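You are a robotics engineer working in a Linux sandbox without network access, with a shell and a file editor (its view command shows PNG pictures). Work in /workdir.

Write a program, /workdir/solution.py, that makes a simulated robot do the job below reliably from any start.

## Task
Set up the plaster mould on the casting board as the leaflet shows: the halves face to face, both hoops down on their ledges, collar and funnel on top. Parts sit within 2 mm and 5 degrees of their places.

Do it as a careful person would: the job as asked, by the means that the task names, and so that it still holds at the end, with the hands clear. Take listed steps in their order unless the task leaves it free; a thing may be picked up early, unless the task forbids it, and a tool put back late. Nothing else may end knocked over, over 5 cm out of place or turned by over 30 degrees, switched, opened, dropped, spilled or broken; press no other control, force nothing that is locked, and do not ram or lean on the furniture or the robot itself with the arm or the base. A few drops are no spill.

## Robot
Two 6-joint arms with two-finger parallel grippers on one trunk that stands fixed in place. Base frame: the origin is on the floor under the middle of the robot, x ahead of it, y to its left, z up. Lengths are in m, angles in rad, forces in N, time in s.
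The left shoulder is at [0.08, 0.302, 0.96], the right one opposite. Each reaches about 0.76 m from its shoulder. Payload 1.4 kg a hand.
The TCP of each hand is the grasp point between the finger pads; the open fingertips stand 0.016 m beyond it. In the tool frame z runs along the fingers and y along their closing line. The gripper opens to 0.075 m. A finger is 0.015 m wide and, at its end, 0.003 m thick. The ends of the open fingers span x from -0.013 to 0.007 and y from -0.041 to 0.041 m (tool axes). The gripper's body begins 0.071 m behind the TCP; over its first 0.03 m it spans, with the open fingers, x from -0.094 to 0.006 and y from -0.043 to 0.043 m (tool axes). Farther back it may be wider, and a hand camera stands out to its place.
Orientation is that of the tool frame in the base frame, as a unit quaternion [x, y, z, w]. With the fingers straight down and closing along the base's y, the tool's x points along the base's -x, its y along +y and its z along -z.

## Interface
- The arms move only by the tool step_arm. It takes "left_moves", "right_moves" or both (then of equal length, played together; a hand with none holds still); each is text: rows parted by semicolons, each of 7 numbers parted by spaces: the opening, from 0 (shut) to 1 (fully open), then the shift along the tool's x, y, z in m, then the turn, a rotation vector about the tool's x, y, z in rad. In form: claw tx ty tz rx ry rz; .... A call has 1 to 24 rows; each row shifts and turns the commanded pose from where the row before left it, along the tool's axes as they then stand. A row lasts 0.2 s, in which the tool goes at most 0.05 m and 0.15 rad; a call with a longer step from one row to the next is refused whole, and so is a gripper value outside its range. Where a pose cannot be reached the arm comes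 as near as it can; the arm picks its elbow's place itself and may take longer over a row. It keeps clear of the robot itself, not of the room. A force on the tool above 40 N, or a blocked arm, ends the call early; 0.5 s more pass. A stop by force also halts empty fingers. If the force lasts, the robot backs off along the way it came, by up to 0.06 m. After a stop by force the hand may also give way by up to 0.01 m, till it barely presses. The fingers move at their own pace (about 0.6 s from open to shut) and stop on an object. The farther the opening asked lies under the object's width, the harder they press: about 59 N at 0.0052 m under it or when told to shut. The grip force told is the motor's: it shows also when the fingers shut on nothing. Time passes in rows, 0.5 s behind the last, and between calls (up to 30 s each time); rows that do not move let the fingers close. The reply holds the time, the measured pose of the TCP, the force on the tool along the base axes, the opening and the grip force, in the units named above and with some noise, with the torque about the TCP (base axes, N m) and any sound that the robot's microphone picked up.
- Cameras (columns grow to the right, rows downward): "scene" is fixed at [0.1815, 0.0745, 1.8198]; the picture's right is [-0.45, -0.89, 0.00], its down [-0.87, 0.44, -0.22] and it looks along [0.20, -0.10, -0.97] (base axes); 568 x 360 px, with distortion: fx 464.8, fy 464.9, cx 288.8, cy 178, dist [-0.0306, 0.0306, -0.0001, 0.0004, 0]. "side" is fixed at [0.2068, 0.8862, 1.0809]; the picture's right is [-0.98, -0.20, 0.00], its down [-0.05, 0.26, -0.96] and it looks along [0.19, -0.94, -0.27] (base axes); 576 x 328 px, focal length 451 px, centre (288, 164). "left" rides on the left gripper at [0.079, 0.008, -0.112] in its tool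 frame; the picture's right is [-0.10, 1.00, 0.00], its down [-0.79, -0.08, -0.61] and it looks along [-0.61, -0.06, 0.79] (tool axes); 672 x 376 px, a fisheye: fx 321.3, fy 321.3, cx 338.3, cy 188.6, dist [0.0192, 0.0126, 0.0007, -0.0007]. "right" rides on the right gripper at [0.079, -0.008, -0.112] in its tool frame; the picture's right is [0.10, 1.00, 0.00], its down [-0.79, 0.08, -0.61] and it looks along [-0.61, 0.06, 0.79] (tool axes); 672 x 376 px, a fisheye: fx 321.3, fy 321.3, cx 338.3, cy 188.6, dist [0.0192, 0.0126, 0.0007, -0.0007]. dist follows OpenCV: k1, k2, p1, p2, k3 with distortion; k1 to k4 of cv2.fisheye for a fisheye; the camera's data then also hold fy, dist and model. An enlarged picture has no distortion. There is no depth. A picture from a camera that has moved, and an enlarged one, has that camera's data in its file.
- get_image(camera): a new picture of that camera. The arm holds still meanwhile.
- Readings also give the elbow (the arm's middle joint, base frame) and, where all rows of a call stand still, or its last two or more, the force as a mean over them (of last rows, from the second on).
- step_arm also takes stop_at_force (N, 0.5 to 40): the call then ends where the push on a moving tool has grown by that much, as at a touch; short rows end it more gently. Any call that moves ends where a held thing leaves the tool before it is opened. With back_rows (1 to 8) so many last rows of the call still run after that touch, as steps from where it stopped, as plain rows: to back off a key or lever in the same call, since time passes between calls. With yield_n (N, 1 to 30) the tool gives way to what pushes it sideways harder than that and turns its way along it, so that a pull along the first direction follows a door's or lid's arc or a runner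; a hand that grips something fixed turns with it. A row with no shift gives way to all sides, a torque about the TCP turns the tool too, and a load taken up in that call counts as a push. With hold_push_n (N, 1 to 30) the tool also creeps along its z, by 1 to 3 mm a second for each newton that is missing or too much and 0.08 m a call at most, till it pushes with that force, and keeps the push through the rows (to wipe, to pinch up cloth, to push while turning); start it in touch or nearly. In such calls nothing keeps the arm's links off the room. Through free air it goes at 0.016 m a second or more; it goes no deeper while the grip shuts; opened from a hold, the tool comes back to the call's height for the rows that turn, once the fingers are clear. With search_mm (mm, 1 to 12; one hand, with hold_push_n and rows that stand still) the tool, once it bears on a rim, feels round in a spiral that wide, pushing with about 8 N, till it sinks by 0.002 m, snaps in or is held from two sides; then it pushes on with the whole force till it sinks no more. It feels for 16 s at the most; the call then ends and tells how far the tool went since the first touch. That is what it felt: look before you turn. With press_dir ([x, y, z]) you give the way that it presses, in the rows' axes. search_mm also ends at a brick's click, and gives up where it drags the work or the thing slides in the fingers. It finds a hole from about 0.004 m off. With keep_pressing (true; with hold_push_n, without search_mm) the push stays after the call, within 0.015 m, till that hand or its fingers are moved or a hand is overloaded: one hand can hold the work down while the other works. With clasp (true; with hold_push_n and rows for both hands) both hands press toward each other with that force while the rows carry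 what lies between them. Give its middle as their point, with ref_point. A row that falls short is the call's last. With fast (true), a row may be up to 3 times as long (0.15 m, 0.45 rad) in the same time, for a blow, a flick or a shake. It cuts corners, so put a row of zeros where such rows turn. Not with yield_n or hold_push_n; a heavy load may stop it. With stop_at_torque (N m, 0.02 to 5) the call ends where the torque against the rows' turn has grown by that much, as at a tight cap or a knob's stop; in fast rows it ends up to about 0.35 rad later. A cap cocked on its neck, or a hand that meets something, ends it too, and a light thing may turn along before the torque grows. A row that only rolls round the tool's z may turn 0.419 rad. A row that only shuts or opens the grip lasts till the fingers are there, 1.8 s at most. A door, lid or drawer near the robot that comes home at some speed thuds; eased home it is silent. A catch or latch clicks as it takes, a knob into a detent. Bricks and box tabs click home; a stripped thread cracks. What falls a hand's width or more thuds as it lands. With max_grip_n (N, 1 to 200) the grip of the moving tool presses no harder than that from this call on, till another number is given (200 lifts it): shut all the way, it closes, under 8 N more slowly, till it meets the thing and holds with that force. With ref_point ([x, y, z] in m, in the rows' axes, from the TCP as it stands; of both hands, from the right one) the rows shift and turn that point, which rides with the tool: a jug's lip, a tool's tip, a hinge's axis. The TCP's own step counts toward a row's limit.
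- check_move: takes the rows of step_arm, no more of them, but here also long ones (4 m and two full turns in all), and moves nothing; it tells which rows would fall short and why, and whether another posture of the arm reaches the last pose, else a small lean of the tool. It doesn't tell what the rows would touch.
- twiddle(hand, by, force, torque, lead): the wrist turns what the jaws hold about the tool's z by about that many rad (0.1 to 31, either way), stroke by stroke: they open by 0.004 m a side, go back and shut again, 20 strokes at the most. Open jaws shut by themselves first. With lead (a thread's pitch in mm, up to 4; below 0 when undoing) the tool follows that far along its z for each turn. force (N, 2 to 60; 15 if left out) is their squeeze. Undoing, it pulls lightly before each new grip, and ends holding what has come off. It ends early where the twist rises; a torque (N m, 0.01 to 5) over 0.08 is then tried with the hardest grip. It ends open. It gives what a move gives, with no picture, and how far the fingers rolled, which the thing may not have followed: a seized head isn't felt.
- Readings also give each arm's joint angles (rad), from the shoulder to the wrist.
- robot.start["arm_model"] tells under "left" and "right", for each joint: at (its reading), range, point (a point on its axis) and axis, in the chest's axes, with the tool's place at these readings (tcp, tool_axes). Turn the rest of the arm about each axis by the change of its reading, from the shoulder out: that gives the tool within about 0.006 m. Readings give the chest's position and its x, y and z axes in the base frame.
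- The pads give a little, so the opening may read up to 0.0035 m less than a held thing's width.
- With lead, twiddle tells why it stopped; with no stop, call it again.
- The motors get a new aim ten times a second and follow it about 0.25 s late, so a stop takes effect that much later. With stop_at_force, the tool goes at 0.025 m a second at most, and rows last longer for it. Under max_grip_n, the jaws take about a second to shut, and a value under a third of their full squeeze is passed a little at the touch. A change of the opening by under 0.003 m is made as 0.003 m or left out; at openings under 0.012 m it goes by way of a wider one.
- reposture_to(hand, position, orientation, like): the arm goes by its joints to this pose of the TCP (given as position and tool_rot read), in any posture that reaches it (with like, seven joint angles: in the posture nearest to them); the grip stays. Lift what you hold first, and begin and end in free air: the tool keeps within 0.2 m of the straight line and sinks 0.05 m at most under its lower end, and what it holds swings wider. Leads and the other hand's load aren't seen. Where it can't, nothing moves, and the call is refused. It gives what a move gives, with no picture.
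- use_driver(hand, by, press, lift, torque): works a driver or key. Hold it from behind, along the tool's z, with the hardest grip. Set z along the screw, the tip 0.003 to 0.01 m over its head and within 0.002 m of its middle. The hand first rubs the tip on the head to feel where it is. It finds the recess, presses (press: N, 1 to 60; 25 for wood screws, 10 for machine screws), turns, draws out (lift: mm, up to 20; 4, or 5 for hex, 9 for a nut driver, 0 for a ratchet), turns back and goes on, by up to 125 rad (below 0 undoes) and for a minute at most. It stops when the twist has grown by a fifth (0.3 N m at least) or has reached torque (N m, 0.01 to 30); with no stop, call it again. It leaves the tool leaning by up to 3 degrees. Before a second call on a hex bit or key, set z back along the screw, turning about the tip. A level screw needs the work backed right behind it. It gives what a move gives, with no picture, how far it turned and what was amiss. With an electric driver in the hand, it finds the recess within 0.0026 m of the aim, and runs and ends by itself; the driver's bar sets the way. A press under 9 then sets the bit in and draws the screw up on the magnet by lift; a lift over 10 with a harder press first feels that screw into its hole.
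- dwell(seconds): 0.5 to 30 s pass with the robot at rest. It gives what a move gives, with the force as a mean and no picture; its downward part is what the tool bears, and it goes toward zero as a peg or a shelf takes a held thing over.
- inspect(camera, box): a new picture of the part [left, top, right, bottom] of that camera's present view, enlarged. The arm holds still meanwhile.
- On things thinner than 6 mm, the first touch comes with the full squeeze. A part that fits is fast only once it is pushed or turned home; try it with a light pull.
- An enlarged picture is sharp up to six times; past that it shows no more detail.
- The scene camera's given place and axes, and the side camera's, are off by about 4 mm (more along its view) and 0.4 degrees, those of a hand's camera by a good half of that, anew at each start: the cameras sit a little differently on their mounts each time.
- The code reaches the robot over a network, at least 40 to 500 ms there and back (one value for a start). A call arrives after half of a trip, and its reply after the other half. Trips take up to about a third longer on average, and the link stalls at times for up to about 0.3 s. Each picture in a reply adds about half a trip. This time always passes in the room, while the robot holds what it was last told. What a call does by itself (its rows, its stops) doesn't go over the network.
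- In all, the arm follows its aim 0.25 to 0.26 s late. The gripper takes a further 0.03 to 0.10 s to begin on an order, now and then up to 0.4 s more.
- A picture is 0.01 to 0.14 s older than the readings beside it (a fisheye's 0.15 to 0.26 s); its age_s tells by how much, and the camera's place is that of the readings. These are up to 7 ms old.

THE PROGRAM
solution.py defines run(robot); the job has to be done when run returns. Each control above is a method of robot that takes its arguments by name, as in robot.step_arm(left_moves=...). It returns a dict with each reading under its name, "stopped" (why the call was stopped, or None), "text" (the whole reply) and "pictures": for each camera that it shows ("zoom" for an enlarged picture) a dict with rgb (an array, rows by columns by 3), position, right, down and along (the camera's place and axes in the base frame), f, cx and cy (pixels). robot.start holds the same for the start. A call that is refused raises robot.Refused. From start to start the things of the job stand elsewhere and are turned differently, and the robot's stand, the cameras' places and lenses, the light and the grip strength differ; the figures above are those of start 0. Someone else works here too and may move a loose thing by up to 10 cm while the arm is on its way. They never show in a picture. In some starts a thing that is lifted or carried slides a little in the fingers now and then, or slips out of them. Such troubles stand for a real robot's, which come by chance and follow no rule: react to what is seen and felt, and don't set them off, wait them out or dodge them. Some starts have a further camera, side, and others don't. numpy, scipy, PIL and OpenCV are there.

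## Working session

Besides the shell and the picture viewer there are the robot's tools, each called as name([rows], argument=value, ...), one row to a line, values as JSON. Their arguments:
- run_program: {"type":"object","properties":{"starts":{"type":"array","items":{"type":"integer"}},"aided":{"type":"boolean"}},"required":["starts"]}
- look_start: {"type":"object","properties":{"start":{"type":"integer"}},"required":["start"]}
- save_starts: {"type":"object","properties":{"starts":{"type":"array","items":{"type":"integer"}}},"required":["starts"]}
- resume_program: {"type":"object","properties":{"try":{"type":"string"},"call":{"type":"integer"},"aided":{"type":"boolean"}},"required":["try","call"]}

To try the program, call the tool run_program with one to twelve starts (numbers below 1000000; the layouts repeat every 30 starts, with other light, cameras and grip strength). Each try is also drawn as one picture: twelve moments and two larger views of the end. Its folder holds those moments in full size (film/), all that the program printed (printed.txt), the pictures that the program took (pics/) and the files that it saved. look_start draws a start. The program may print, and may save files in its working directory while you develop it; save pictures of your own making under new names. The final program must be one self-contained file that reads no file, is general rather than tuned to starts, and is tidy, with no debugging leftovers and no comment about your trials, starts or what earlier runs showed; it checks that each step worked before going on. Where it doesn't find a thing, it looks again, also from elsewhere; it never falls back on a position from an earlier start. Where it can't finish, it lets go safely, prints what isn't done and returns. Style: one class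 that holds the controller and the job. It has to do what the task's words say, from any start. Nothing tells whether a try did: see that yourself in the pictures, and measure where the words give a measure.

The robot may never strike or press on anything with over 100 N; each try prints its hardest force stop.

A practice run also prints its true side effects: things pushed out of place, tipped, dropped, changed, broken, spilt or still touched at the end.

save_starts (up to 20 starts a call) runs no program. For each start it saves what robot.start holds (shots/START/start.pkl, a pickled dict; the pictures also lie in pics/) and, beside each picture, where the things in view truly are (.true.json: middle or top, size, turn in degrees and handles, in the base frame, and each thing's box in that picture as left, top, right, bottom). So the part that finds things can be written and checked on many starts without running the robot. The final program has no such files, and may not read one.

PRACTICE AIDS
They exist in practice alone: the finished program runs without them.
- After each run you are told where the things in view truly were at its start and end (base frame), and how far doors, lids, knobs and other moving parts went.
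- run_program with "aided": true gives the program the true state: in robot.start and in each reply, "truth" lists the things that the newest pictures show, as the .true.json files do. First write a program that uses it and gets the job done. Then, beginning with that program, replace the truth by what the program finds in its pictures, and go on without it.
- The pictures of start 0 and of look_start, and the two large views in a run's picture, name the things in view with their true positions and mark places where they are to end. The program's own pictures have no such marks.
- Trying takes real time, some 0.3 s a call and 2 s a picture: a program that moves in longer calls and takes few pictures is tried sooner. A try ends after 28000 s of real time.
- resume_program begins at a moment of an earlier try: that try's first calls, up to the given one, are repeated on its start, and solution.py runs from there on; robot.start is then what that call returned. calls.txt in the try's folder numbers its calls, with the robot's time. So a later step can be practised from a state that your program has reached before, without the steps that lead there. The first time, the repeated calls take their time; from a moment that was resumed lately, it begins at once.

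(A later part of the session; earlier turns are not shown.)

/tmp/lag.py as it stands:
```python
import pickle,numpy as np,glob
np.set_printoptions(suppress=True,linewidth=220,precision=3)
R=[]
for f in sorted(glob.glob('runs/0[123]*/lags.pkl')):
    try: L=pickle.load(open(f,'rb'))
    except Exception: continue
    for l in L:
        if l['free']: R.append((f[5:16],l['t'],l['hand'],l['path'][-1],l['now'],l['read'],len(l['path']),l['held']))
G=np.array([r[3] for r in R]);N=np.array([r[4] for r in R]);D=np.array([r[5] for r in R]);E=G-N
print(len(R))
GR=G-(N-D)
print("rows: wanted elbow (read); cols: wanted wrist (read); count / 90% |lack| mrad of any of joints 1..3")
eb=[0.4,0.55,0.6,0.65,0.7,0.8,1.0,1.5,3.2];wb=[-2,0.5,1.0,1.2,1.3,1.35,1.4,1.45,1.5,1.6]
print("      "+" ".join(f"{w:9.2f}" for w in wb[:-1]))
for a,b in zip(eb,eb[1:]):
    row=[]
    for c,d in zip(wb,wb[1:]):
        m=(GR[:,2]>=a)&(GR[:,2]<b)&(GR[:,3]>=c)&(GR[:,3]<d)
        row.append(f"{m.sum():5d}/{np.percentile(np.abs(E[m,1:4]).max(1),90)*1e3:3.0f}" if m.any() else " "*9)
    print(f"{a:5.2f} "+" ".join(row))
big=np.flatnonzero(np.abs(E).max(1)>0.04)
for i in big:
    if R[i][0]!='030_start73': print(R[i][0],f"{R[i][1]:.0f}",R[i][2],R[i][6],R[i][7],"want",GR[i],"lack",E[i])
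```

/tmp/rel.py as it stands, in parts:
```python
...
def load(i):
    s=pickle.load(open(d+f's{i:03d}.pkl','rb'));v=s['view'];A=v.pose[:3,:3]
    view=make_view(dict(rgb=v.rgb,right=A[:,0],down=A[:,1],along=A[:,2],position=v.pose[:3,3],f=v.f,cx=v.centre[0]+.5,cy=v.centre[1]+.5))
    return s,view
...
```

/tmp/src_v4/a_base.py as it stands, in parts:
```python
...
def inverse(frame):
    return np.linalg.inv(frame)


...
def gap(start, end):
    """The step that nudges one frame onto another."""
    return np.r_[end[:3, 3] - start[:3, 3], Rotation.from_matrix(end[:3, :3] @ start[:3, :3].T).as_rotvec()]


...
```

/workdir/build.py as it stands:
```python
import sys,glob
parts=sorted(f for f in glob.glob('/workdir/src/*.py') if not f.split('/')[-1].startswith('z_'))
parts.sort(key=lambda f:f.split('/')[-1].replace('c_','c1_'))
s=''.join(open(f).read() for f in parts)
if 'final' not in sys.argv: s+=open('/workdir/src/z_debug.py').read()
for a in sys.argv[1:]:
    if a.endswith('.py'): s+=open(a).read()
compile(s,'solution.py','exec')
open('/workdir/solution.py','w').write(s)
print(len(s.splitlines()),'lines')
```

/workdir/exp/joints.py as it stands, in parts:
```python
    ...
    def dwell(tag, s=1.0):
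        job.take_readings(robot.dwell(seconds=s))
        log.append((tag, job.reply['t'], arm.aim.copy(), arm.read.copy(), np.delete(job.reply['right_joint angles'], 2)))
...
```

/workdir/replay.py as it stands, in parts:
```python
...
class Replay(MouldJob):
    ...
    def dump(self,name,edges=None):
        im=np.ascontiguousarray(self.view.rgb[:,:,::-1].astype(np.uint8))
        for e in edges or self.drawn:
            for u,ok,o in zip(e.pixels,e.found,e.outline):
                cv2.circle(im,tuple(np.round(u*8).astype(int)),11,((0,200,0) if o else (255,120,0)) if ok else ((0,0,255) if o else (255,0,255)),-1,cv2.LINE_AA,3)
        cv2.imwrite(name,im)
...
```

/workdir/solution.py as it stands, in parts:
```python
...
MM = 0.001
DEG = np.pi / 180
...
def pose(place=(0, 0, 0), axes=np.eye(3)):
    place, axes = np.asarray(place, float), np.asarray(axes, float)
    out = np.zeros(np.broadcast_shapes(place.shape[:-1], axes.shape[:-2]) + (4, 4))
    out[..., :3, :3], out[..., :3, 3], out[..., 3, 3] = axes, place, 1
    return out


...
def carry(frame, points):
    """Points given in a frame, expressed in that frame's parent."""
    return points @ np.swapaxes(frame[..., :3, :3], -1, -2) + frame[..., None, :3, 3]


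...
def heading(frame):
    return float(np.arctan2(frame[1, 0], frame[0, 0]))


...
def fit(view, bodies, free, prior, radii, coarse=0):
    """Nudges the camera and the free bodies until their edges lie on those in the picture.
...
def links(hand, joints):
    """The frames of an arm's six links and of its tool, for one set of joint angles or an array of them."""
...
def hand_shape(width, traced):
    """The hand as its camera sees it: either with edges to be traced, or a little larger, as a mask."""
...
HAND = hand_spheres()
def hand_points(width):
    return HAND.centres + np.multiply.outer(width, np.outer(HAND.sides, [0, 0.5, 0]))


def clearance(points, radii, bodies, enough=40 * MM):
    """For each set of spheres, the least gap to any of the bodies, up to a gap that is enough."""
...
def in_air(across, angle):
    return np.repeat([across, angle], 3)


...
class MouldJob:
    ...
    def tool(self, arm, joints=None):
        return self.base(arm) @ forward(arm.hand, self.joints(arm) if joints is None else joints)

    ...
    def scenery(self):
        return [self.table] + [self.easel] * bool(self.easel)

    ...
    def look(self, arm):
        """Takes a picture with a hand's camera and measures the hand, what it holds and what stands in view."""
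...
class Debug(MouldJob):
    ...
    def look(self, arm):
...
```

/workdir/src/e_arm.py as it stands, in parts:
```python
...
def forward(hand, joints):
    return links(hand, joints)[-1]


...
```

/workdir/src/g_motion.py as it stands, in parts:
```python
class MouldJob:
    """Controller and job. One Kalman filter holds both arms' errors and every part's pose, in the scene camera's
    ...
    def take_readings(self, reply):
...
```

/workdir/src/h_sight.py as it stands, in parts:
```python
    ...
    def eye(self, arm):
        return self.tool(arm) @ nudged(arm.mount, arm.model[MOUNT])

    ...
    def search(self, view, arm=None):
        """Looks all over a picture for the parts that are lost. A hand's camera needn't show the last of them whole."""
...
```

```bash
cd /workdir && python3 build.py final >/dev/null && python3 - <<'EOF'
import pickle,numpy as np,zlib
from solution import *
np.set_printoptions(suppress=True,linewidth=220,precision=3)
L=pickle.load(open('runs/030_start73/lags.pkl','rb'))
S=pickle.loads(zlib.decompress(open('runs/030_start73/s044.pkz','rb').read()))
print(S['easel'].pose[:3,3],heading(S['easel'].pose)/DEG)
for l in L:
    if 239<l['t']<257 or 414<l['t']<423:
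        F=links('left',l['now'])
        c=clearance(carry(F[-1],hand_points(0.05))[None],HAND.radii,[S['easel']],0.2)[0]
        print(f"{l['t']:6.1f}",l['now'],"wrist",F[3][:3,3],"tcp",F[-1][:3,3],f"easel gap {c*1e3:.0f}", "z",F[-1][:3,2],"x",F[-1][:3,0])
L=pickle.load(open('layouts.pkl','rb'))
for t in L[13]: print(t['name'],t['centre'],t.get('size'),t['yaw'])
EOF
ls runs/030_start73/film; sed -n '1,3p' runs/030_start73/calls.txt | cut -c1-200; grep -n -E " 2(39|4[0-4])\.[0-9]" runs/030_start73/calls.txt | cut -c1-140
```

```text
[0.758 0.068 0.75 ] -89.31245064584301
 239.9 [0.206 1.032 0.64  1.427 1.37  1.785] wrist [0.546 0.198 1.13 ] tcp [0.549 0.121 0.903] easel gap 200 z [-0.001 -0.204 -0.979] x [ 0.004 -0.979  0.204]
 242.3 [0.207 1.05  0.581 1.409 1.369 1.785] wrist [0.546 0.198 1.137] tcp [0.563 0.117 0.911] easel gap 200 z [ 0.057 -0.217 -0.974] x [-0.009 -0.976  0.217]
 243.6 [0.209 1.071 0.539 1.395 1.365 1.785] wrist [0.548 0.196 1.137] tcp [0.572 0.114 0.912] easel gap 200 z [ 0.088 -0.228 -0.97 ] x [-0.019 -0.974  0.227]
 246.4 [0.198 1.032 0.636 1.451 1.364 1.775] wrist [0.547 0.202 1.131] tcp [0.545 0.125 0.904] easel gap 200 z [-0.019 -0.206 -0.978] x [ 0.005 -0.979  0.206]
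 247.8 [0.186 1.02  0.689 1.462 1.364 1.765] wrist [0.547 0.208 1.124] tcp [0.535 0.133 0.896] easel gap 200 z [-0.066 -0.196 -0.978] x [ 0.018 -0.981  0.195]
 249.4 [0.179 1.006 0.72  1.453 1.365 1.753] wrist [0.546 0.212 1.123] tcp [0.532 0.137 0.894] easel gap 200 z [-0.073 -0.194 -0.978] x [ 0.014 -0.981  0.194]
 251.2 [0.173 0.996 0.774 1.39  1.361 1.752] wrist [0.546 0.215 1.114] tcp [0.537 0.139 0.886] easel gap 200 z [-0.053 -0.202 -0.978] x [ 0.016 -0.979  0.201]
 252.8 [0.171 0.986 0.802 1.371 1.359 1.745] wrist [0.545 0.216 1.112] tcp [0.536 0.139 0.884] easel gap 200 z [-0.052 -0.204 -0.978] x [ 0.01  -0.979  0.204]
 256.7 [0.17  0.925 0.713 1.473 1.355 1.758] wrist [0.532 0.219 1.162] tcp [0.534 0.14  0.936] easel gap 200 z [-0.006 -0.216 -0.976] x [ 0.015 -0.976  0.216]
 415.0 [0.157 1.028 0.616 1.437 1.478 1.744] wrist [0.549 0.223 1.138] tcp [0.561 0.161 0.904] easel gap 200 z [ 0.045 -0.101 -0.994] x [ 0.011 -0.995  0.101]
 417.6 [0.157 1.033 0.596 1.432 1.471 1.742] wrist [0.549 0.223 1.141] tcp [0.566 0.16  0.907] easel gap 200 z [ 0.064 -0.111 -0.992] x [ 0.007 -0.994  0.112]
 419.0 [0.154 1.034 0.559 1.434 1.471 1.743] wrist [0.547 0.224 1.15 ] tcp [0.572 0.16  0.917] easel gap 200 z [ 0.097 -0.116 -0.989] x [ 0.007 -0.993  0.117]
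 421.8 [0.156 1.012 0.647 1.459 1.469 1.743] wrist [0.547 0.224 1.138] tcp [0.551 0.162 0.903] easel gap 200 z [ 0.007 -0.104 -0.995] x [ 0.015 -0.994  0.104]
casting board [0.563, 0.16, 0.763] [0.15, 0.12, 0.026] 91.0
plaster mould foot [0.381, 0.31, 0.763] [0.096, 0.058, 0.026] 77.0
plaster mould half [0.52, -0.068, 0.793] [0.048, 0.058, 0.086] -150.0
plaster mould half [0.624, -0.059, 0.793] [0.048, 0.058, 0.086] -91.0
blue mould hoop [0.483, 0.32, 0.757] [0.097, 0.059, 0.014] -93.0
red mould hoop [0.615, 0.308, 0.757] [0.091, 0.053, 0.014] -79.0
plaster mould collar [0.417, 0.177, 0.76] [0.084, 0.046, 0.02] -167.0
yellow funnel [0.404, 0.013, 0.781] [0.052, 0.052, 0.048] -68.0
funnel holder [0.404, 0.013, 0.76] [0.06, 0.06, 0.021] -68.0
00_0s.png
01_27s.png
02_50s.png
03_84s.png
04_109s.png
05_140s.png
06_174s.png
07_217s.png
08_272s.png
09_358s.png
10_446s.png
11_527s.png
1 3.9 s step_arm
2 7.0 s step_arm
3 7.1 s inspect
162:162 239.9 s step_arm
163:163 241.0 s dwell
164:164 241.1 s inspect
165:165 242.3 s step_arm
166:166 243.6 s step_arm
```

```bash
cd /workdir && cat > exp/probe.py <<'EOF'


def run(robot):
    job = MouldJob(robot)
    arm = job.arms[0]
    np.set_printoptions(suppress=True, linewidth=200, precision=3)
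    print(robot.start["text"][:1200])
    cmd = [None]

    def show(tag, r):
        job.take_readings(r)
        extra = [l for l in r["text"].split("\n") if l.strip() and not l.startswith(("t:", "left_", "right_", "chest", "right j", "stops"))]
        print(tag, arm.read, "F", r["left_wrist_force"], "T", r["left_torque"], extra)

    def step(q0, q1):
        s = gap(np.eye(4), inverse(forward("left", q0)) @ forward("left", q1))
        return " ".join(f"{v:.6f}" for v in (0, *s))
    show("rest", robot.dwell(seconds=2))
    q = arm.read.copy()
    for d in ((0, 0, 0.05), (0, 0, 0.05), (0, 0, 0.05), (0, 0, -0.1), (0, 0, -0.1), (0, 0, 0.1), (-0.1, 0.1, 0), (-0.1, 0.1, 0), (0, 0, 0.05), (0, 0, 0.05)):
        q1 = q + np.r_[0, d, 0, 0]
        text = step(q, q1) + "; 0 0 0 0 0 0 0; 0 0 0 0 0 0 0"
        print("   check:", robot.check_move(left_moves=text)["text"][:300].replace("\n", " | "))
        show(f"{d} want {q1[1:4]}", robot.step_arm(left_moves=text, max_grip_n=35))
        show("   later", robot.dwell(seconds=2))
        q = q1
EOF
python3 build.py exp/probe.py && python3 -c "import solution"
```

```text
2025 lines
```

resume_program(try="030_start73", call=162)

```text
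start 73: the program ran to its end; ended at 281 s after 31 calls; force stops 0; side effects: md half is still touched; picture: runs/031_start73/film.png
truly, at the start (base frame, m): casting board middle [0.563, 0.16, 0.763], turned 91.0 degrees; plaster mould foot middle [0.381, 0.31, 0.763], turned 77.0 degrees; plaster mould half middle [0.52, -0.068, 0.793], turned -150.0 degrees; plaster mould half middle [0.624, -0.06, 0.793], turned -91.0 degrees; blue mould hoop middle [0.483, 0.32, 0.757], turned -93.0 degrees; red mould hoop middle [0.615, 0.307, 0.757], turned -79.0 degrees; plaster mould collar middle [0.417, 0.177, 0.76], turned -167.0 degrees; yellow funnel middle [0.404, 0.013, 0.781], turned -68.0 degrees; funnel holder middle [0.404, 0.013, 0.76], turned -68.0 degrees
truly, at the end (base frame, m): casting board middle [0.563, 0.16, 0.763], turned 91.0 degrees; plaster mould foot middle [0.563, 0.16, 0.783], turned 91.0 degrees; plaster mould half middle [0.562, 0.183, 0.833], turned 91.0 degrees; plaster mould half middle [0.526, 0.128, 0.901], turned -89.0 degrees; blue mould hoop middle [0.483, 0.32, 0.757], turned -93.0 degrees; red mould hoop middle [0.615, 0.307, 0.757], turned -79.0 degrees; plaster mould collar middle [0.417, 0.177, 0.76], turned -167.0 degrees; yellow funnel middle [0.404, 0.013, 0.781], turned -68.0 degrees; funnel holder middle [0.404, 0.013, 0.76], turned -68.0 degrees; plaster mould leaflet middle [0.852, 0.075, 0.883], turned -88.0 degrees
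] []
   check: every row is in reach
(0, 0, 0.05) want [1.022 0.64  1.492] [0.2   1.049 0.583 1.34  1.339 1.794] F [2.1, -0.9, -3.3] T [-0.19, -0.99, -0.02] ["left joints allow a turn about the tool's z of: [0.0, -0.175]"]
   later [0.2   1.048 0.585 1.34  1.338 1.795] F [2.3, -0.5, -3.2] T [-0.2, -0.97, -0.02] []
   check: every row is in reach
(0, 0, -0.1) want [1.022 0.64  1.392] [0.201 1.044 0.602 1.331 1.34  1.795] F [-8.9, 0.7, -5.7] T [-0.16, -0.64, 0.01] ["left joints allow a turn about the tool's z of: [0.175, -0.175]"]
   later [0.201 1.049 0.589 1.337 1.339 1.796] F [6.2, -1.2, -2.4] T [-0.14, -0.52, 0.0] []
   check: every row is in reach
(0, 0, -0.1) want [1.022 0.64  1.292] [0.199 1.049 0.599 1.328 1.339 1.798] F [0.2, -1.6, -2.3] T [-0.03, -0.06, 0.02] ["left joints allow a turn about the tool's z of: [0.175, -0.175]"]
   later [0.199 1.049 0.599 1.328 1.339 1.798] F [0.7, -0.1, -1.8] T [-0.03, -0.07, 0.02] []
   check: every row is in reach
(0, 0, 0.1) want [1.022 0.64  1.392] [0.2   1.043 0.594 1.332 1.339 1.798] F [-6.6, 0.4, -3.6] T [-0.15, -0.6, 0.01] ["left joints allow a turn about the tool's z of: [0.175, -0.175]"]
   later [0.2   1.043 0.594 1.332 1.339 1.798] F [-6.7, 0.8, -5.1] T [-0.12, -0.59, 0.01] []
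   check: every row is in reach
(-0.1, 0.1, 0) want [0.922 0.74  1.392] [0.2   0.968 0.667 1.374 1.339 1.798] F [6.0, -1.6, -0.3] T [-0.17, -0.4, -0.02] ["left joints allow a turn about the tool's z of: [0.175, -0.175]"]
   later [0.2   0.968 0.667 1.373 1.339 1.798] F [5.9, -0.9, -1.5] T [-0.11, -0.4, -0.01] []
   check: every row is in reach
(-0.1, 0.1, 0) want [0.822 0.84  1.392] [0.2   0.863 0.774 1.404 1.339 1.798] F [5.9, -1.5, -0.4] T [-0.06, -0.21, 0.02] ["left joints allow a turn about the tool's z of: [0.175, -0.175]"]
   later [0.2   0.862 0.775 1.403 1.339 1.798] F [5.8, -1.7, 0.0] T [-0.08, -0.22, -0.01] []
   check: every row is in reach
(0, 0, 0.05) want [0.822 0.84  1.442] [0.198 0.862 0.782 1.407 1.339 1.796] F [2.2, -1.5, -1.6] T [-0.08, -0.46, 0.04] ["left joints allow a turn about the tool's z of: [0.175, -0.175]"]
   later [0.198 0.862 0.782 1.407 1.339 1.796] F [3.0, -1.1, -2.1] T [-0.09, -0.43, 0.02] []
   check: every row is in reach
(0, 0, 0.05) want [0.822 0.84  1.492] [0.199 0.855 0.806 1.413 1.339 1.798] F [4.9, -1.2, -3.2] T [-0.15, -0.54, -0.03] ["left joints allow a turn about the tool's z of: [0.0, -0.175]"]
   later [0.199 0.855 0.806 1.414 1.339 1.798] F [5.4, -1.7, -2.7] T [-0.13, -0.53, 0.01] []
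```

```bash
cd /workdir && head -c 2600 runs/031_start73/printed.txt; python3 - <<'EOF'
from PIL import Image
im=Image.open('/workdir/runs/030_start73/film/08_272s.png');print(im.size)
EOF
ls runs/031_start73 runs/031_start73/film shots/13/pics; python3 -c "
import pickle;s=pickle.load(open('shots/13/start.pkl','rb'));print(s['pictures'].keys());
for j in s['arm_model']['left']['joints'] if 'joints' in s['arm_model']['left'] else [s['arm_model']['left']]: print(j)"
```

```text
t: 239.9
left_position: [0.5685, 0.1153, 0.9122]
left_tool_rot: [0.703, -0.699, 0.119, 0.06]
left_wrist_force: [-8.6, 2.0, -4.2]
left_mean force: [-6.91, 1.24, -4.29]
left_torque: [-0.04, -0.23, 0.0]
left_grip_width: 0.0457
left_grip_force: 30.7
left_joint angles: [0.201, 1.023, 0.0, 0.641, 1.342, 1.339, 1.792]
left_elbow: [0.2999, 0.251, 1.0979]
right_position: [0.2345, -0.5234, 1.0701]
right_tool_rot: [0.434, 0.886, -0.065, 0.149]
right_wrist_force: [0.7, -0.5, 1.0]
right_mean force: [1.31, -0.91, 0.71]
right_torque: [-0.05, 0.01, -0.01]
right_grip_width: 0.0637
right_grip_force: 0.2
right_joint angles: [-0.916, -0.031, 0.0, 1.487, 1.36, 1.555, -0.002]
right_elbow: [0.0669, -0.3091, 1.2239]
left joints allow a turn about the tool's z of: [0.175, -0.175]
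chest position: [-0.0001, 0.0001, 0.9597]
chest axes: [[1.0, 0.0, 0.0], [0.0, 1.0, 0.0], [0.0, 0.0, 1.0]]
rest [0.2   1.022 0.64  1.342 1.339 1.792] F [-8.2, 1.5, -4.6] T [-0.02, -0.24, -0.05] []
   check: every row is in reach
(0, 0, 0.05) want [1.022 0.64  1.392] [0.199 1.025 0.619 1.339 1.338 1.794] F [-9.0, 0.4, -6.0] T [-0.07, -0.49, 0.02] ["left joints allow a turn about the tool's z of: [0.175, -0.175]"]
   later [0.199 1.026 0.618 1.339 1.339 1.794] F [-8.0, 1.7, -4.4] T [-0.1, -0.49, 0.0] []
   check: every row is in reach
(0, 0, 0.05) want [1.022 0.64  1.442] [0.202 1.033 0.6   1.334 1.339 1.795] F [-14.0, 2.0, -6.4] T [-0.2, -0.92, -0.05] ["left joints allow a turn about the tool's z of: [0.0, -0.175]"]
   later [0.2   1.036 0.592 1.33  1.339 1.794] F [-9.5, 1.0, -6.3] T [-0.19, -0.81, 0.0] []
   check: every row is in reach
(0, 0, 0.05) want [1.022 0.64  1.492] [0.2   1.049 0.583 1.34  1.339 1.794] F [2.1, -0.9, -3.3] T [-0.19, -0.99, -0.02] ["left joints allow a turn about the tool's z of: [0.0, -0.175]"]
   later [0.2   1.048 0.585 1.34  1.338 1.795] F [2.3, -0.5, -3.2] T [-0.2, -0.97, -0.02] []
   check: every row is in reach
(0, 0, -0.1) want [1.022 0.64  1.392] [0.201 1.044 0.602 1.331 1.34  1.795] F [-8.9, 0.7, -5.7] T [-0.16, -0.64, 0.01] ["left joints allow a turn about the tool's z of: [0.175, -0.175]"]
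   later [0.201 1.049 0.589 1.337 1.339 1.796] F [6.2, -1.2, -2.4] T [-0.14, -0.52, 0.0] []
   check: every row is in reach
(0, 0, -0.1) want [1.022 0.64  1.292] [0.199 1.049 0.599 1.328 1.339 1.798] F [0.2, -1.6, -2.3] T [-0.03, -0.06, 0.02] ["left joints allow a turn about the tool's z of: [0.175, -0.175]"]
   later [0.199 1.049 0.599 1.328 1.339 1.798] F [0.7, -0.1, -1.8] T [-0.03, -0.07, 0.02] []
   check: every row is in reach
(0, 0, 0.1) want [1.022 0.64  1.392] [0.2   1.043 0.(640, 400)
runs/031_start73:
calls.txt
film
film.png
log.txt
printed.txt
solution.py

runs/031_start73/film:
00_0s.png
01_19s.png
02_39s.png
03_56s.png
04_77s.png
05_96s.png
06_126s.png
07_148s.png
08_174s.png
09_205s.png
10_242s.png
11_281s.png

shots/13/pics:
000_left.json
000_left.png
000_left.true.json
000_right.json
000_right.png
000_right.true.json
000_scene.json
000_scene.png
000_scene.true.json
000_side.json
000_side.png
000_side.true.json
dict_keys(['scene', 'right', 'left', 'side'])
{'at': [-0.00646, 0.04451, 0.0, 1.79036, 1.29085, 1.56399, -0.00541], 'range': [[-2.58309, 3.01942], [-1.53589, 2.05949], [0.0, 0.0], [0.03491, 3.05433], [-1.53589, 1.53589], [0.03491, 3.10669], [-2.05949, 2.05949]], 'point': [[0.06, 0.3, -0.0409], [0.08, 0.3001, 0.0], [0.08, 0.3001, 0.0], [0.0917, 0.3002, 0.2637], [0.3439, 0.3018, 0.2577], [0.3846, 0.3021, 0.1844], [0.3456, 0.3016, 0.1485]], 'axis': [[0.0, 0.0, -1.0], [-0.0064, 1.0, 0.0], [0.0, 0.0, 0.0], [-0.0064, 1.0, 0.0], [-0.0064, 1.0, 0.0], [0.9999, 0.0064, 0.0161], [-0.0161, 0.0066, 0.9998]], 'slides': [False, False, False, False, False, False, False], 'tcp': [0.3038, 0.3007, 0.0168], 'tool_axes': [[-0.9999, -0.0009, -0.0161], [-0.0008, 1.0, -0.0066], [0.0161, -0.0066, -0.9998]]}
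```

View /workdir/runs/030_start73/film/08_272s.png

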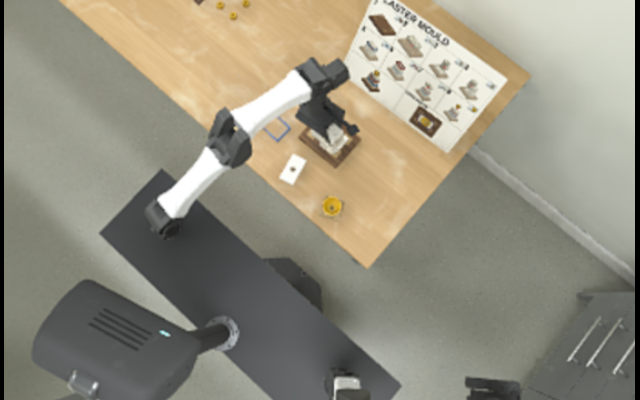

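```bash
cd /workdir && cat >> /tmp/lag.py <<'EOF'
print("----")
for i in np.argsort(-G[:,3]):
    if G[i,3]>1.37 and G[i,2]<1.2 and R[i][0]!='030_start73': print(R[i][0],f"{R[i][1]:.0f}",R[i][2][0],R[i][6],"true want",G[i,1:],"off %.3f"%(N-D)[i,3],"lack",E[i,1:4],"sum %.3f"%E[i,1:4].sum())
print("----")
m=(G[:,3]>1.44)&(G[:,2]>1.2)
off=(N-D)[:,3]
for a,b in zip(np.arange(-.12,.12,.03),np.arange(-.09,.15,.03)):
    k=m&(off>=a)&(off<b)
    if k.any(): print(f"{a:.2f}",k.sum(),np.percentile(E[k,3],[10,50,90]))
EOF
python3 /tmp/lag.py | sed -n '/----/,$p' | cut -c1-170 | head -64; grep -h offsets runs/030_start73/log.txt runs/016_start43/log.txt | cut -c1-200
```

```text
----
016_start43 461 l 2 true want [1.015 0.623 1.499 1.469 1.756] off 0.094 lack [-0.005  0.027  0.054] sum 0.076
016_start43 463 l 3 true want [1.015 0.623 1.499 1.469 1.756] off 0.094 lack [-0.004  0.001  0.042] sum 0.039
016_start43 459 l 17 true want [1.006 0.641 1.49  1.47  1.752] off 0.091 lack [-0.008  0.01   0.045] sum 0.047
016_start43 244 l 1 true want [1.    0.678 1.478 1.576 1.719] off 0.087 lack [0.004 0.003 0.026] sum 0.034
016_start43 490 l 6 true want [0.987 0.67  1.476 1.469 1.76 ] off 0.094 lack [0.021 0.011 0.014] sum 0.046
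016_start43 334 l 8 true want [0.976 0.651 1.476 1.475 1.754] off 0.089 lack [ 0.008 -0.025  0.017] sum 0.001
021_start52 26 l 23 true want [0.972 0.642 1.476 1.569 0.414] off 0.001 lack [ 0.018 -0.036  0.009] sum -0.008
016_start43 353 l 8 true want [0.976 0.651 1.476 1.475 1.752] off 0.090 lack [-0.014  0.015  0.021] sum 0.022
016_start52 27 l 23 true want [0.972 0.641 1.476 1.569 0.414] off -0.000 lack [ 0.01  -0.021  0.007] sum -0.004
016_start43 271 l 6 true want [1.001 0.67  1.476 1.571 1.745] off 0.086 lack [ 0.007 -0.019  0.018] sum 0.005
016_start46 284 l 1 true want [0.838 0.54  1.47  1.611 0.535] off 0.057 lack [ 0.006 -0.004  0.005] sum 0.007
016_start43 242 l 27 true want [0.991 0.698 1.468 1.571 1.718] off 0.080 lack [-0.003 -0.006  0.021] sum 0.012
016_start43 354 l 2 true want [1.    0.664 1.466 1.476 1.753] off 0.090 lack [-0.001 -0.015  0.007] sum -0.008
016_start46 286 l 1 true want [0.823 0.54  1.466 1.602 0.534] off 0.056 lack [-0.004  0.019 -0.011] sum 0.004
016_start43 337 l 1 true want [1.002 0.662 1.466 1.473 1.752] off 0.089 lack [-0.007 -0.011  0.008] sum -0.010
016_start46 282 l 1 true want [0.87  0.54  1.466 1.623 0.534] off 0.057 lack [ 0.008 -0.014  0.013] sum 0.007
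016_start46 287 l 1 true want [0.807 0.54  1.464 1.6   0.536] off 0.057 lack [-0.015  0.006 -0.007] sum -0.015
016_start43 243 l 2 true want [0.989 0.7   1.464 1.578 1.72 ] off 0.085 lack [-0.007  0.018  0.005] sum 0.016
016_start43 335 l 2 true want [0.997 0.671 1.462 1.477 1.751] off 0.090 lack [-0.004  0.021  0.014] sum 0.031
016_start43 465 l 4 true want [1.004 0.672 1.461 1.469 1.756] off 0.093 lack [ 0.007 -0.016 -0.013] sum -0.023
016_start46 283 l 1 true want [0.858 0.54  1.461 1.616 0.534] off 0.056 lack [ 0.011 -0.001 -0.009] sum 0.001
016_start43 382 l 10 true want [0.983 0.683 1.46  1.473 1.754] off 0.091 lack [ 0.005 -0.018 -0.001] sum -0.015
016_start43 357 l 2 true want [0.992 0.677 1.459 1.476 1.761] off 0.092 lack [ 0.005 -0.003  0.001] sum 0.004
016_start43 338 l 3 true want [0.996 0.673 1.458 1.475 1.752] off 0.091 lack [-0.004  0.016  0.004] sum 0.016
016_start43 316 l 2 true want [0.999 0.672 1.458 1.471 1.742] off 0.091 lack [-0.005  0.012  0.009] sum 0.016
016_start43 312 l 48 true want [0.994 0.679 1.457 1.472 1.749] off 0.086 lack [-0.007 -0.01   0.01 ] sum -0.007
016_start43 356 l 3 true want [0.992 0.679 1.455 1.474 1.755] off 0.092 lack [ 0.009  0.002 -0.003] sum 0.008
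030_start80 210 l 6 true want [0.72  1.132 1.454 1.954 1.961] off 0.040 lack [ 0.003  0.002 -0.007] sum -0.003
016_start43 522 l 2 true want [ 0.998  0.583  1.453  1.063 -1.325] off 0.096 lack [-0.007  0.015  0.029] sum 0.038
016_start43 523 l 2 true want [ 0.998  0.583  1.453  1.063 -1.325] off 0.095 lack [ 0.01  -0.012  0.012] sum 0.010
016_start46 281 l 1 true want [0.89  0.54  1.453 1.631 0.535] off 0.056 lack [ 0.006  0.008 -0.018] sum -0.004
016_start43 314 l 3 true want [0.988 0.689 1.452 1.471 1.755] off 0.090 lack [ 0.002  0.017 -0.006] sum 0.013
016_start43 246 l 4 true want [0.995 0.712 1.45  1.576 1.722] off 0.085 lack [ 0.007 -0.008 -0.011] sum -0.013
030_start82 29 l 23 true want [0.982 0.615 1.448 1.614 0.426] off 0.000 lack [-0.002  0.006 -0.002] sum 0.002
016_start43 520 l 31 true want [ 0.993  0.594  1.447  1.062 -1.324] off 0.090 lack [ 0.004 -0.033  0.013] sum -0.016
016_start46 280 l 1 true want [0.9   0.54  1.446 1.635 0.534] off 0.056 lack [-0.    -0.    -0.006] sum -0.007
016_start46 279 l 1 true want [0.915 0.54  1.442 1.644 0.535] off 0.057 lack [ 0.003  0.002 -0.005] sum 0.001
016_start46 278 l 1 true want [0.925 0.54  1.442 1.65  0.535] off 0.056 lack [-0.008  0.016 -0.01 ] sum -0.002
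016_start46 277 l 1 true want [0.937 0.54  1.435 1.658 0.534] off 0.056 lack [-0.011  0.025 -0.022] sum -0.008
016_start46 276 l 1 true want [0.95  0.54  1.433 1.663 0.534] off 0.056 lack [-0.017  0.037 -0.024] sum -0.004
023_start59 194 r 24 true want [0.964 0.812 1.433 1.873 1.77 ] off -0.023 lack [ 0.004 -0.002  0.002] sum 0.004
016_start43 340 l 3 true want [0.994 0.704 1.432 1.473 1.752] off 0.091 lack [ 0.01  -0.007 -0.002] sum 0.001
016_start43 359 l 3 true want [0.991 0.706 1.431 1.472 1.754] off 0.092 lack [-0.003  0.007 -0.01 ] sum -0.007
016_start43 466 l 3 true want [0.996 0.715 1.426 1.469 1.756] off 0.094 lack [ 0.003 -0.009 -0.045] sum -0.051
016_start43 317 l 3 true want [0.989 0.715 1.426 1.471 1.749] off 0.091 lack [ 0.003  0.011 -0.009] sum 0.005
016_start43 468 l 2 true want [0.995 0.717 1.426 1.469 1.756] off 0.094 lack [ 0.001 -0.008 -0.028] sum -0.035
016_start43 469 l 2 true want [0.995 0.717 1.426 1.469 1.756] off 0.094 lack [ 0.    -0.012 -0.004] sum -0.015
016_start43 248 l 3 true want [0.992 0.741 1.423 1.576 1.725] off 0.086 lack [-0.003 -0.007 -0.016] sum -0.025
016_start43 470 l 2 true want [0.989 0.729 1.417 1.468 1.755] off 0.094 lack [-0.001 -0.002 -0.012] sum -0.015
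016_start43 472 l 2 true want [0.99  0.731 1.414 1.468 1.756] off 0.094 lack [ 0.003 -0.009 -0.003] sum -0.008
021_start50 235 l 6 true want [0.686 1.17  1.414 1.898 1.922] off 0.045 lack [0.001 0.003 0.002] sum 0.006
016_start43 524 l 3 true want [ 0.982  0.639  1.412  1.063 -1.325] off 0.096 lack [-0.006  0.012 -0.016] sum -0.010
016_start43 475 l 2 true want [0.985 0.736 1.411 1.47  1.757] off 0.094 lack [ 0.004 -0.012  0.005] sum -0.003
016_start43 474 l 2 true want [0.983 0.74  1.409 1.469 1.758] off 0.094 lack [ 0.005  0.003 -0.006] sum 0.003
016_start46 275 l 3 true want [0.951 0.54  1.409 1.689 0.537] off 0.055 lack [-0.032  0.044 -0.05 ] sum -0.038
030_start80 182 l 41 true want [0.69  1.194 1.407 1.962 1.914] off 0.042 lack [ 0.007 -0.018  0.016] sum 0.005
016_start50 175 l 25 true want [ 0.697  0.944  1.406  1.346 -1.139] off 0.043 lack [-0.017  0.041 -0.02 ] sum 0.003
016_start43 541 l 5 true want [ 0.942  0.672  1.404  1.061 -1.331] off 0.091 lack [ 0.002 -0.016 -0.006] sum -0.020
016_start43 476 l 1 true want [0.981 0.748 1.402 1.47  1.757] off 0.094 lack [-0.001  0.008 -0.007] sum -0.000
016_start43 341 l 3 true want [0.988 0.742 1.4   1.473 1.752] off 0.091 lack [-0.009  0.028 -0.018] sum 0.000
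016_start43 360 l 3 true want [0.985 0.744 1.4   1.472 1.754] off 0.092 lack [-0.008  0.021 -0.018] sum -0.005
030_start80 187 l 3 true want [0.703 1.195 1.399 1.96  1.931] off 0.040 lack [ 0.    -0.001  0.005] sum 0.004
016_start43 249 l 2 true want [0.99  0.769 1.398 1.576 1.728] off 0.086 lack [ 0.001  0.005 -0.008] sum -0.002
[ 518.7] left offsets [ 0.23  0.57 -0.82  5.23  1.75 -0.55] base [16.66 -5.47 -4.8  -0.09 -0.74 -0.17] mount [ 2.16  0.56 -3.71  0.14  0.25  0.09] drag [1.54 1.37 0.64 1.23 1.58 1.05]
[ 518.7] right offsets [-0.18 -0.23 -0.15  4.17 -0.24 -0.25] base [16.11 -3.76 -3.45 -0.33 -0.47 -0.06] mount [-1.05 -3.95 -3.21 -0.1   0.09  0.03] drag [1.02 0.94 0.78 0.92 1.16 0.89]
[ 600.7] left offsets [ 0.27  0.83 -0.56  5.14  1.82 -0.5 ] base [18.04  0.5  -4.11 -0.1  -0.77 -0.27] mount [-0.15 -0.1   2.26 -0.18  0.27  0.03] drag [1.17 1.06 1.33 1.6  1.44 0.76]
[ 600.7] right offsets [-0.06  0.46 -0.7   4.51 -0.14 -0.73] base [14.71  0.85 -4.59 -0.16 -0.36 -0.23] mount [-0.74  0.22 -2.44 -0.14  0.3  -0.15] drag [1.11 1.08 0.9  1.44 1.56 1.33]
```

```bash
cd /workdir && python3 - <<'EOF'
import re,glob,numpy as np,pickle
np.set_printoptions(suppress=True,linewidth=220,precision=1,sign=' ')
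L=pickle.load(open('layouts.pkl','rb'))
seen={}
for f in sorted(glob.glob('runs/0[23]*/log.txt')):
    s=int(re.search(r'start(\d+)',f).group(1));t=open(f).read()
    m=re.search(r'board (\S+) (\S+) (\S+);',t)
    ms=re.findall(r'(left|right) offsets \[(.*?)\] base \[(.*?)\] mount \[(.*?)\]',t)
    if not m or len(ms)<2: continue
    b=[x for x in L[s%30] if x['name']=='casting board'][0]['centre']
    cam=(np.array([float(m.group(1)),float(m.group(2))])-b[:2])*1e3
    seen[s%30]=(s,cam,[[np.array(x.split(),float) for x in a[1:]] for a in ms])
for k in sorted(seen):
    s,cam,A=seen[k]
    print(f"{k:2d}",cam,"L off",A[0][0],"base",A[0][1][:3]-[*cam,0],A[0][1][3:],"R off",A[1][0][3:5],"base",A[1][1][:2]-cam)
EOF
```

```text
 0 [ 6. -2.] L off [ 0.2  0.3  0.5 -0.7  1.6  3.5] base [-2.4 -0.6  0.9] [ 0.  -0.9  0.1] R off [-0.3  1.8] base [-0.5  1.3]
 1 [-3. -5.] L off [ 0.9  0.2  0.3 -0.6  0.1 -1.9] base [ 0.8 -0.8  0.1] [-0.  -0.9  0.7] R off [ 5.3  0. ] base [15.9 -2.1]
 2 [ 4.  0.] L off [ 0.2  0.3  0.4 -1.7  1.4  4.1] base [-7.6 -0.8  1.3] [ 0.1 -1.   0.1] R off [ 0.  0.] base [-6.5 -0.8]
 3 [-4. -1.] L off [-0.2 -0.1 -0.   1.   0.6  0.5] base [ 1.6 -0.8 -0.9] [ 0.1 -0.7 -0. ] R off [-1.4  1.9] base [-1.   1.3]
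 4 [-5.  1.] L off [ 0.3  0.   0.2  1.9  0.7  0.6] base [ 10.3   1.8   0.1] [-0.  -0.4 -0.1] R off [ 3.3  0.1] base [ 10.7   0.4]
 6 [-3. -2.] L off [ 0.  -0.6  0.2  0.5  0.7  3.8] base [ 0.6 -0.  -1.9] [ 0.1 -0.4 -0.1] R off [ 0.2  0.8] base [-2.7  0.1]
 9 [ 5.  3.] L off [-0.4 -0.4  0.7 -0.5 -2.1  0.2] base [ 0.8  3.6 -0.4] [ 0.1 -0.7  0.2] R off [ 0.8  2.7] base [ 3.7  3. ]
10 [ 0. -1.] L off [ 0.3 -0.6  0.2  1.1 -0.6  2.5] base [ 5.2  2.9 -2.3] [ 0.  -0.3  0.4] R off [ 4.9 -0.9] base [15.2 -1.1]
11 [-1.  5.] L off [ 0.4 -0.7  0.6 -1.9  1.4  0.8] base [-3.9  0.8  0.6] [ 0.1 -0.4 -0.2] R off [-2.  0.] base [-5.9  0.5]
12 [ 0. -2.] L off [ 0.5  0.6 -0.3 -0.1 -0.  -1.6] base [-2.1 -0.3  0.1] [ 0.1 -0.9  0.4] R off [ 2.   0.4] base [ 7.3 -1.4]
13 [ 1. -4.] L off [ 0.2  0.6 -0.8  5.2  1.8 -0.6] base [15.7 -1.5 -4.8] [-0.1 -0.7 -0.2] R off [ 4.2 -0.2] base [ 15.1   0.2]
14 [-7.  5.] L off [-0.2 -0.4  0.2 -1.9 -2.7  0.7] base [-6.9  4.8  0.3] [ 0.3 -0.6  0.5] R off [ 0.7 -1.7] base [ 2.6 -2.1]
15 [  3.  10.] L off [ 0.6 -0.1 -0.5 -0.6  1.   3. ] base [-2.6  3.7 -0.7] [-0.1 -0.6  0.1] R off [ 0.8 -0.1] base [ 5.1  0.3]
16 [ 2.  2.] L off [-1.1  0.4 -0.2  3.6  1.8  3.9] base [10.9 -0.  -0.9] [-0.3 -0.5 -1.3] R off [-4.   1.6] base [-17.   -4.8]
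17 [ -6. -11.] L off [-1.1 -0.2  0.4  2.8  0.7 -1. ] base [12.7 -1.7 -1.9] [ 0.1 -0.4 -1. ] R off [-4.   1.2] base [-14.   -0.8]
18 [-9.  1.] L off [ 1.1 -0.5  0.1 -3.2  0.3  1.9] base [-15.8   3.6  -2.5] [-0.  -1.   0.7] R off [ 2.7  1.4] base [ 5.5  3.8]
19 [16. -3.] L off [ 0.4  0.1  0.3  0.2 -0.2  1.8] base [ 3.6  5.1 -0.6] [ 0.1 -0.8 -0.1] R off [ 1.1 -1.1] base [ 4.8  0.5]
20 [-7.  1.] L off [-0.7  0.3  0.   2.4 -0.2 -2.3] base [ 9.   0.2 -0.6] [ 0.  -0.4 -0.7] R off [-2.9 -1.6] base [-5.2 -2. ]
21 [ 6. -2.] L off [ 1.  -0.1 -0.1 -3.5 -0.2 -2.2] base [-16.8   1.5   0. ] [ 0.  -0.6  1. ] R off [ 0.5 -0.2] base [ 3.9  1.7]
22 [ 1. -5.] L off [ 0.   0.5  0.6 -1.8 -0.5 -0.6] base [-5.4 -0.5  0. ] [ 0.1 -1.4  0.2] R off [-1.5  2.1] base [-3.   1.7]
23 [ 0.  7.] L off [ 0.   0.1  0.4  0.6  1.4  2.3] base [ 3.9 -0.5 -0.7] [ 0.1 -0.9 -0.2] R off [ 0.3  0.5] base [ 1.  -0.8]
24 [ 13.   5.] L off [-0.6  0.2 -0.4  0.9  0.4  0. ] base [ 3.7 -1.2  0.2] [-0.1 -0.6 -0.5] R off [-2. -1.] base [-5.9 -1.7]
25 [ 0.  3.] L off [-0.1  0.2  0.4  0.7 -1.6  3.1] base [ 4.5  4.   0.5] [ 0.2 -0.7  0.5] R off [ 2.8 -0.5] base [ 14.2   2.6]
29 [ 1.  1.] L off [-0.2  0.1  0.1 -1.2 -0.6 -0.1] base [-4.5  0.3  0.9] [ 0.1 -0.7  0. ] R off [-1.7 -0.8] base [-4.5  1.7]
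```

```bash
cd /workdir && cat replay.py; ls runs/030_start73/pics | head -5; ls runs/030_start73/pics | wc -l; ls runs | tail -40 | tr '\n' ' '; df -h /workdir | tail -1
```

```text
import sys,pickle,json,glob,time,re,zlib
from solution import *
np.set_printoptions(suppress=True,linewidth=200,precision=2)
UN=np.array([MM]*3+[DEG]*3)
START=pickle.load(open('/workdir/shots/0/start.pkl','rb'))
def pic(f):
    j=json.load(open(f));j['rgb']=cv2.imread(f[:-4]+'png')[:,:,::-1];return j
class Replay(MouldJob):
    def __init__(self,run,n):
        super().__init__(Record(start=START))
        d='/workdir/runs/'+run
        s=pickle.loads(zlib.decompress(open(f'{d}/s{n:03d}.pkz','rb').read()))
        fresh=self.things
        self.arms,self.things,self.covariance,self.table,self.easel,self.clutter=(s[k] for k in ('arms','things','covariance','table','easel','clutter'))
        for t,f in zip(self.things,fresh):
            t.shape=SHAPES[t.kind]
            for k,v in vars(f).items(): vars(t).setdefault(k,v)
        self.board,self.holder=self.things[:2];self.arm=[a for a in self.arms if a.hand==s['arm']][0]
        self.view=make_view(pic(sorted(glob.glob(d+'/pics/*_zoom.json'))[n-1]));self.drawn=[];self.surveyed=True
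    def picture(self,camera,region): return self.view
    def come_to_rest(self,arm): pass
    def absorb(self,r):
        self.drawn.append(r.edges);super().absorb(r)
    def predicted(self,name):
        v=self.view;v.pose=self.eye(self.arm)
        b=[Record(shape=t.shape,pose=t.pose) for t in self.things if t.pose is not None];n=len(b)
        e=expected_edges(v,b+[Record(shape=hand_shape(self.arm.width,False),pose=self.tool(self.arm))]+self.scenery(),range(n))
        e.found=np.ones(len(e.pixels),bool);self.dump(name,[e])
    def dump(self,name,edges=None):
        im=np.ascontiguousarray(self.view.rgb[:,:,::-1].astype(np.uint8))
        for e in edges or self.drawn:
            for u,ok,o in zip(e.pixels,e.found,e.outline):
                cv2.circle(im,tuple(np.round(u*8).astype(int)),11,((0,200,0) if o else (255,120,0)) if ok else ((0,0,255) if o else (255,0,255)),-1,cv2.LINE_AA,3)
        cv2.imwrite(name,im)
    def report(self,t0,h0):
        a=self.arm
        return ' '.join(['tool',str(gap(t0,self.tool(a))/UN)]+[f"{t.kind}{'*'*bool(t.arm)}:{t.count}/{t.support:.2f}" for t in self.things if t.pose is not None and t.count>=15]+(['slid',str(gap(h0,a.thing.in_hand)/UN)] if a.thing else []))
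    def again(self):
        a=self.arm;t0,h0=self.tool(a),a.thing and a.thing.in_hand
        self.look(a);return self.report(t0,h0)
if __name__=='__main__':
    for n in sys.argv[2:]:
        j=Replay(sys.argv[1],int(n))
        if j.arm.mount is not None: j.predicted(f'/tmp/p{n}.png')
        print(n,j.again());j.dump(f'/tmp/f{n}.png')
000_left.json
000_left.png
000_right.json
000_right.png
000_scene.json
180
023_start56 023_start57 023_start58 023_start59 023_start60 023_start61 023_start62 023_start63 023_start64 023_start66 024_start30 024_start31 024_start33 024_start34 024_start35 024_start37 025_start63 026_start56 026_start57 026_start58 026_start65 026_start67 026_start68 027_start69 028_start56 028_start58 029_start70 030_start71 030_start72 030_start73 030_start74 030_start75 030_start77 030_start78 030_start79 030_start80 030_start81 030_start82 030_start83 031_start73 /dev/vda        252G  6.3G   75G   8% /
```

```bash
cd /workdir && python3 build.py final >/dev/null && cp solution.py /tmp/sol_v4.py && mkdir -p cal && cat > cal_get.py <<'EOF'
import os,sys
from replay import *
for run in sys.argv[1:]:
    out=[]
    for f in sorted(glob.glob(f'runs/{run}/s*.pkz')):
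        n=int(f[-7:-4])
        try:
            j=Replay(run,n);a=j.arm;v=j.look(a)
        except Exception as e: print(run,n,e);continue
        th=[t for t in j.things if t.pose is not None]
        bodies=[Record(shape=t.shape,pose=t.pose) for t in th]+[Record(shape=hand_shape(a.width,False),pose=j.tool(a))]+j.scenery()
        ms=[]
        for i,t in enumerate(th):
            if not t.arm and t.count>=70 and t.support>0.7 and t.kind!='funnel':
                P=np.diag(np.r_[np.zeros(6),in_air(4*MM,4*DEG)]**2)
                r=fit(v,bodies,[i],P,(4,3,3))
                F=r.firmness[6:,6:];I=F@inverse(np.eye(6)-P[6:,6:]@F)
                ms.append(dict(id=t.slot.start//6,kind=t.kind,est=t.pose,rel=inverse(v.pose)@r.poses[0],info=(I+I.T)/2,mounted=t.mounted,placed=t.placed,count=t.count))
        out.append(dict(n=n,hand=a.hand,read=a.read,slack=a.slack,mount=a.mount,model=a.model,held=a.thing and a.thing.kind,ms=ms,
                        holding=[t.slot.start//6 for t in j.things if t.arm or t.pose is None]))
    pickle.dump(out,open(f'cal/{run}.pkl','wb'));print(run,len(out),sum(len(o['ms']) for o in out),flush=True)
EOF
export OMP_NUM_THREADS=1; (python3 cal_get.py 030_start73 030_start81 030_start80 030_start74 > /tmp/c1.txt 2>&1 & python3 cal_get.py 030_start78 030_start77 029_start70 > /tmp/c2.txt 2>&1; wait; cat /tmp/c1.txt /tmp/c2.txt | tail -20)
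```

```text
030_start73 68 131
030_start81 73 163
030_start80 72 192
030_start74 81 204
030_start78 101 241
030_start77 73 203
029_start70 87 221
```

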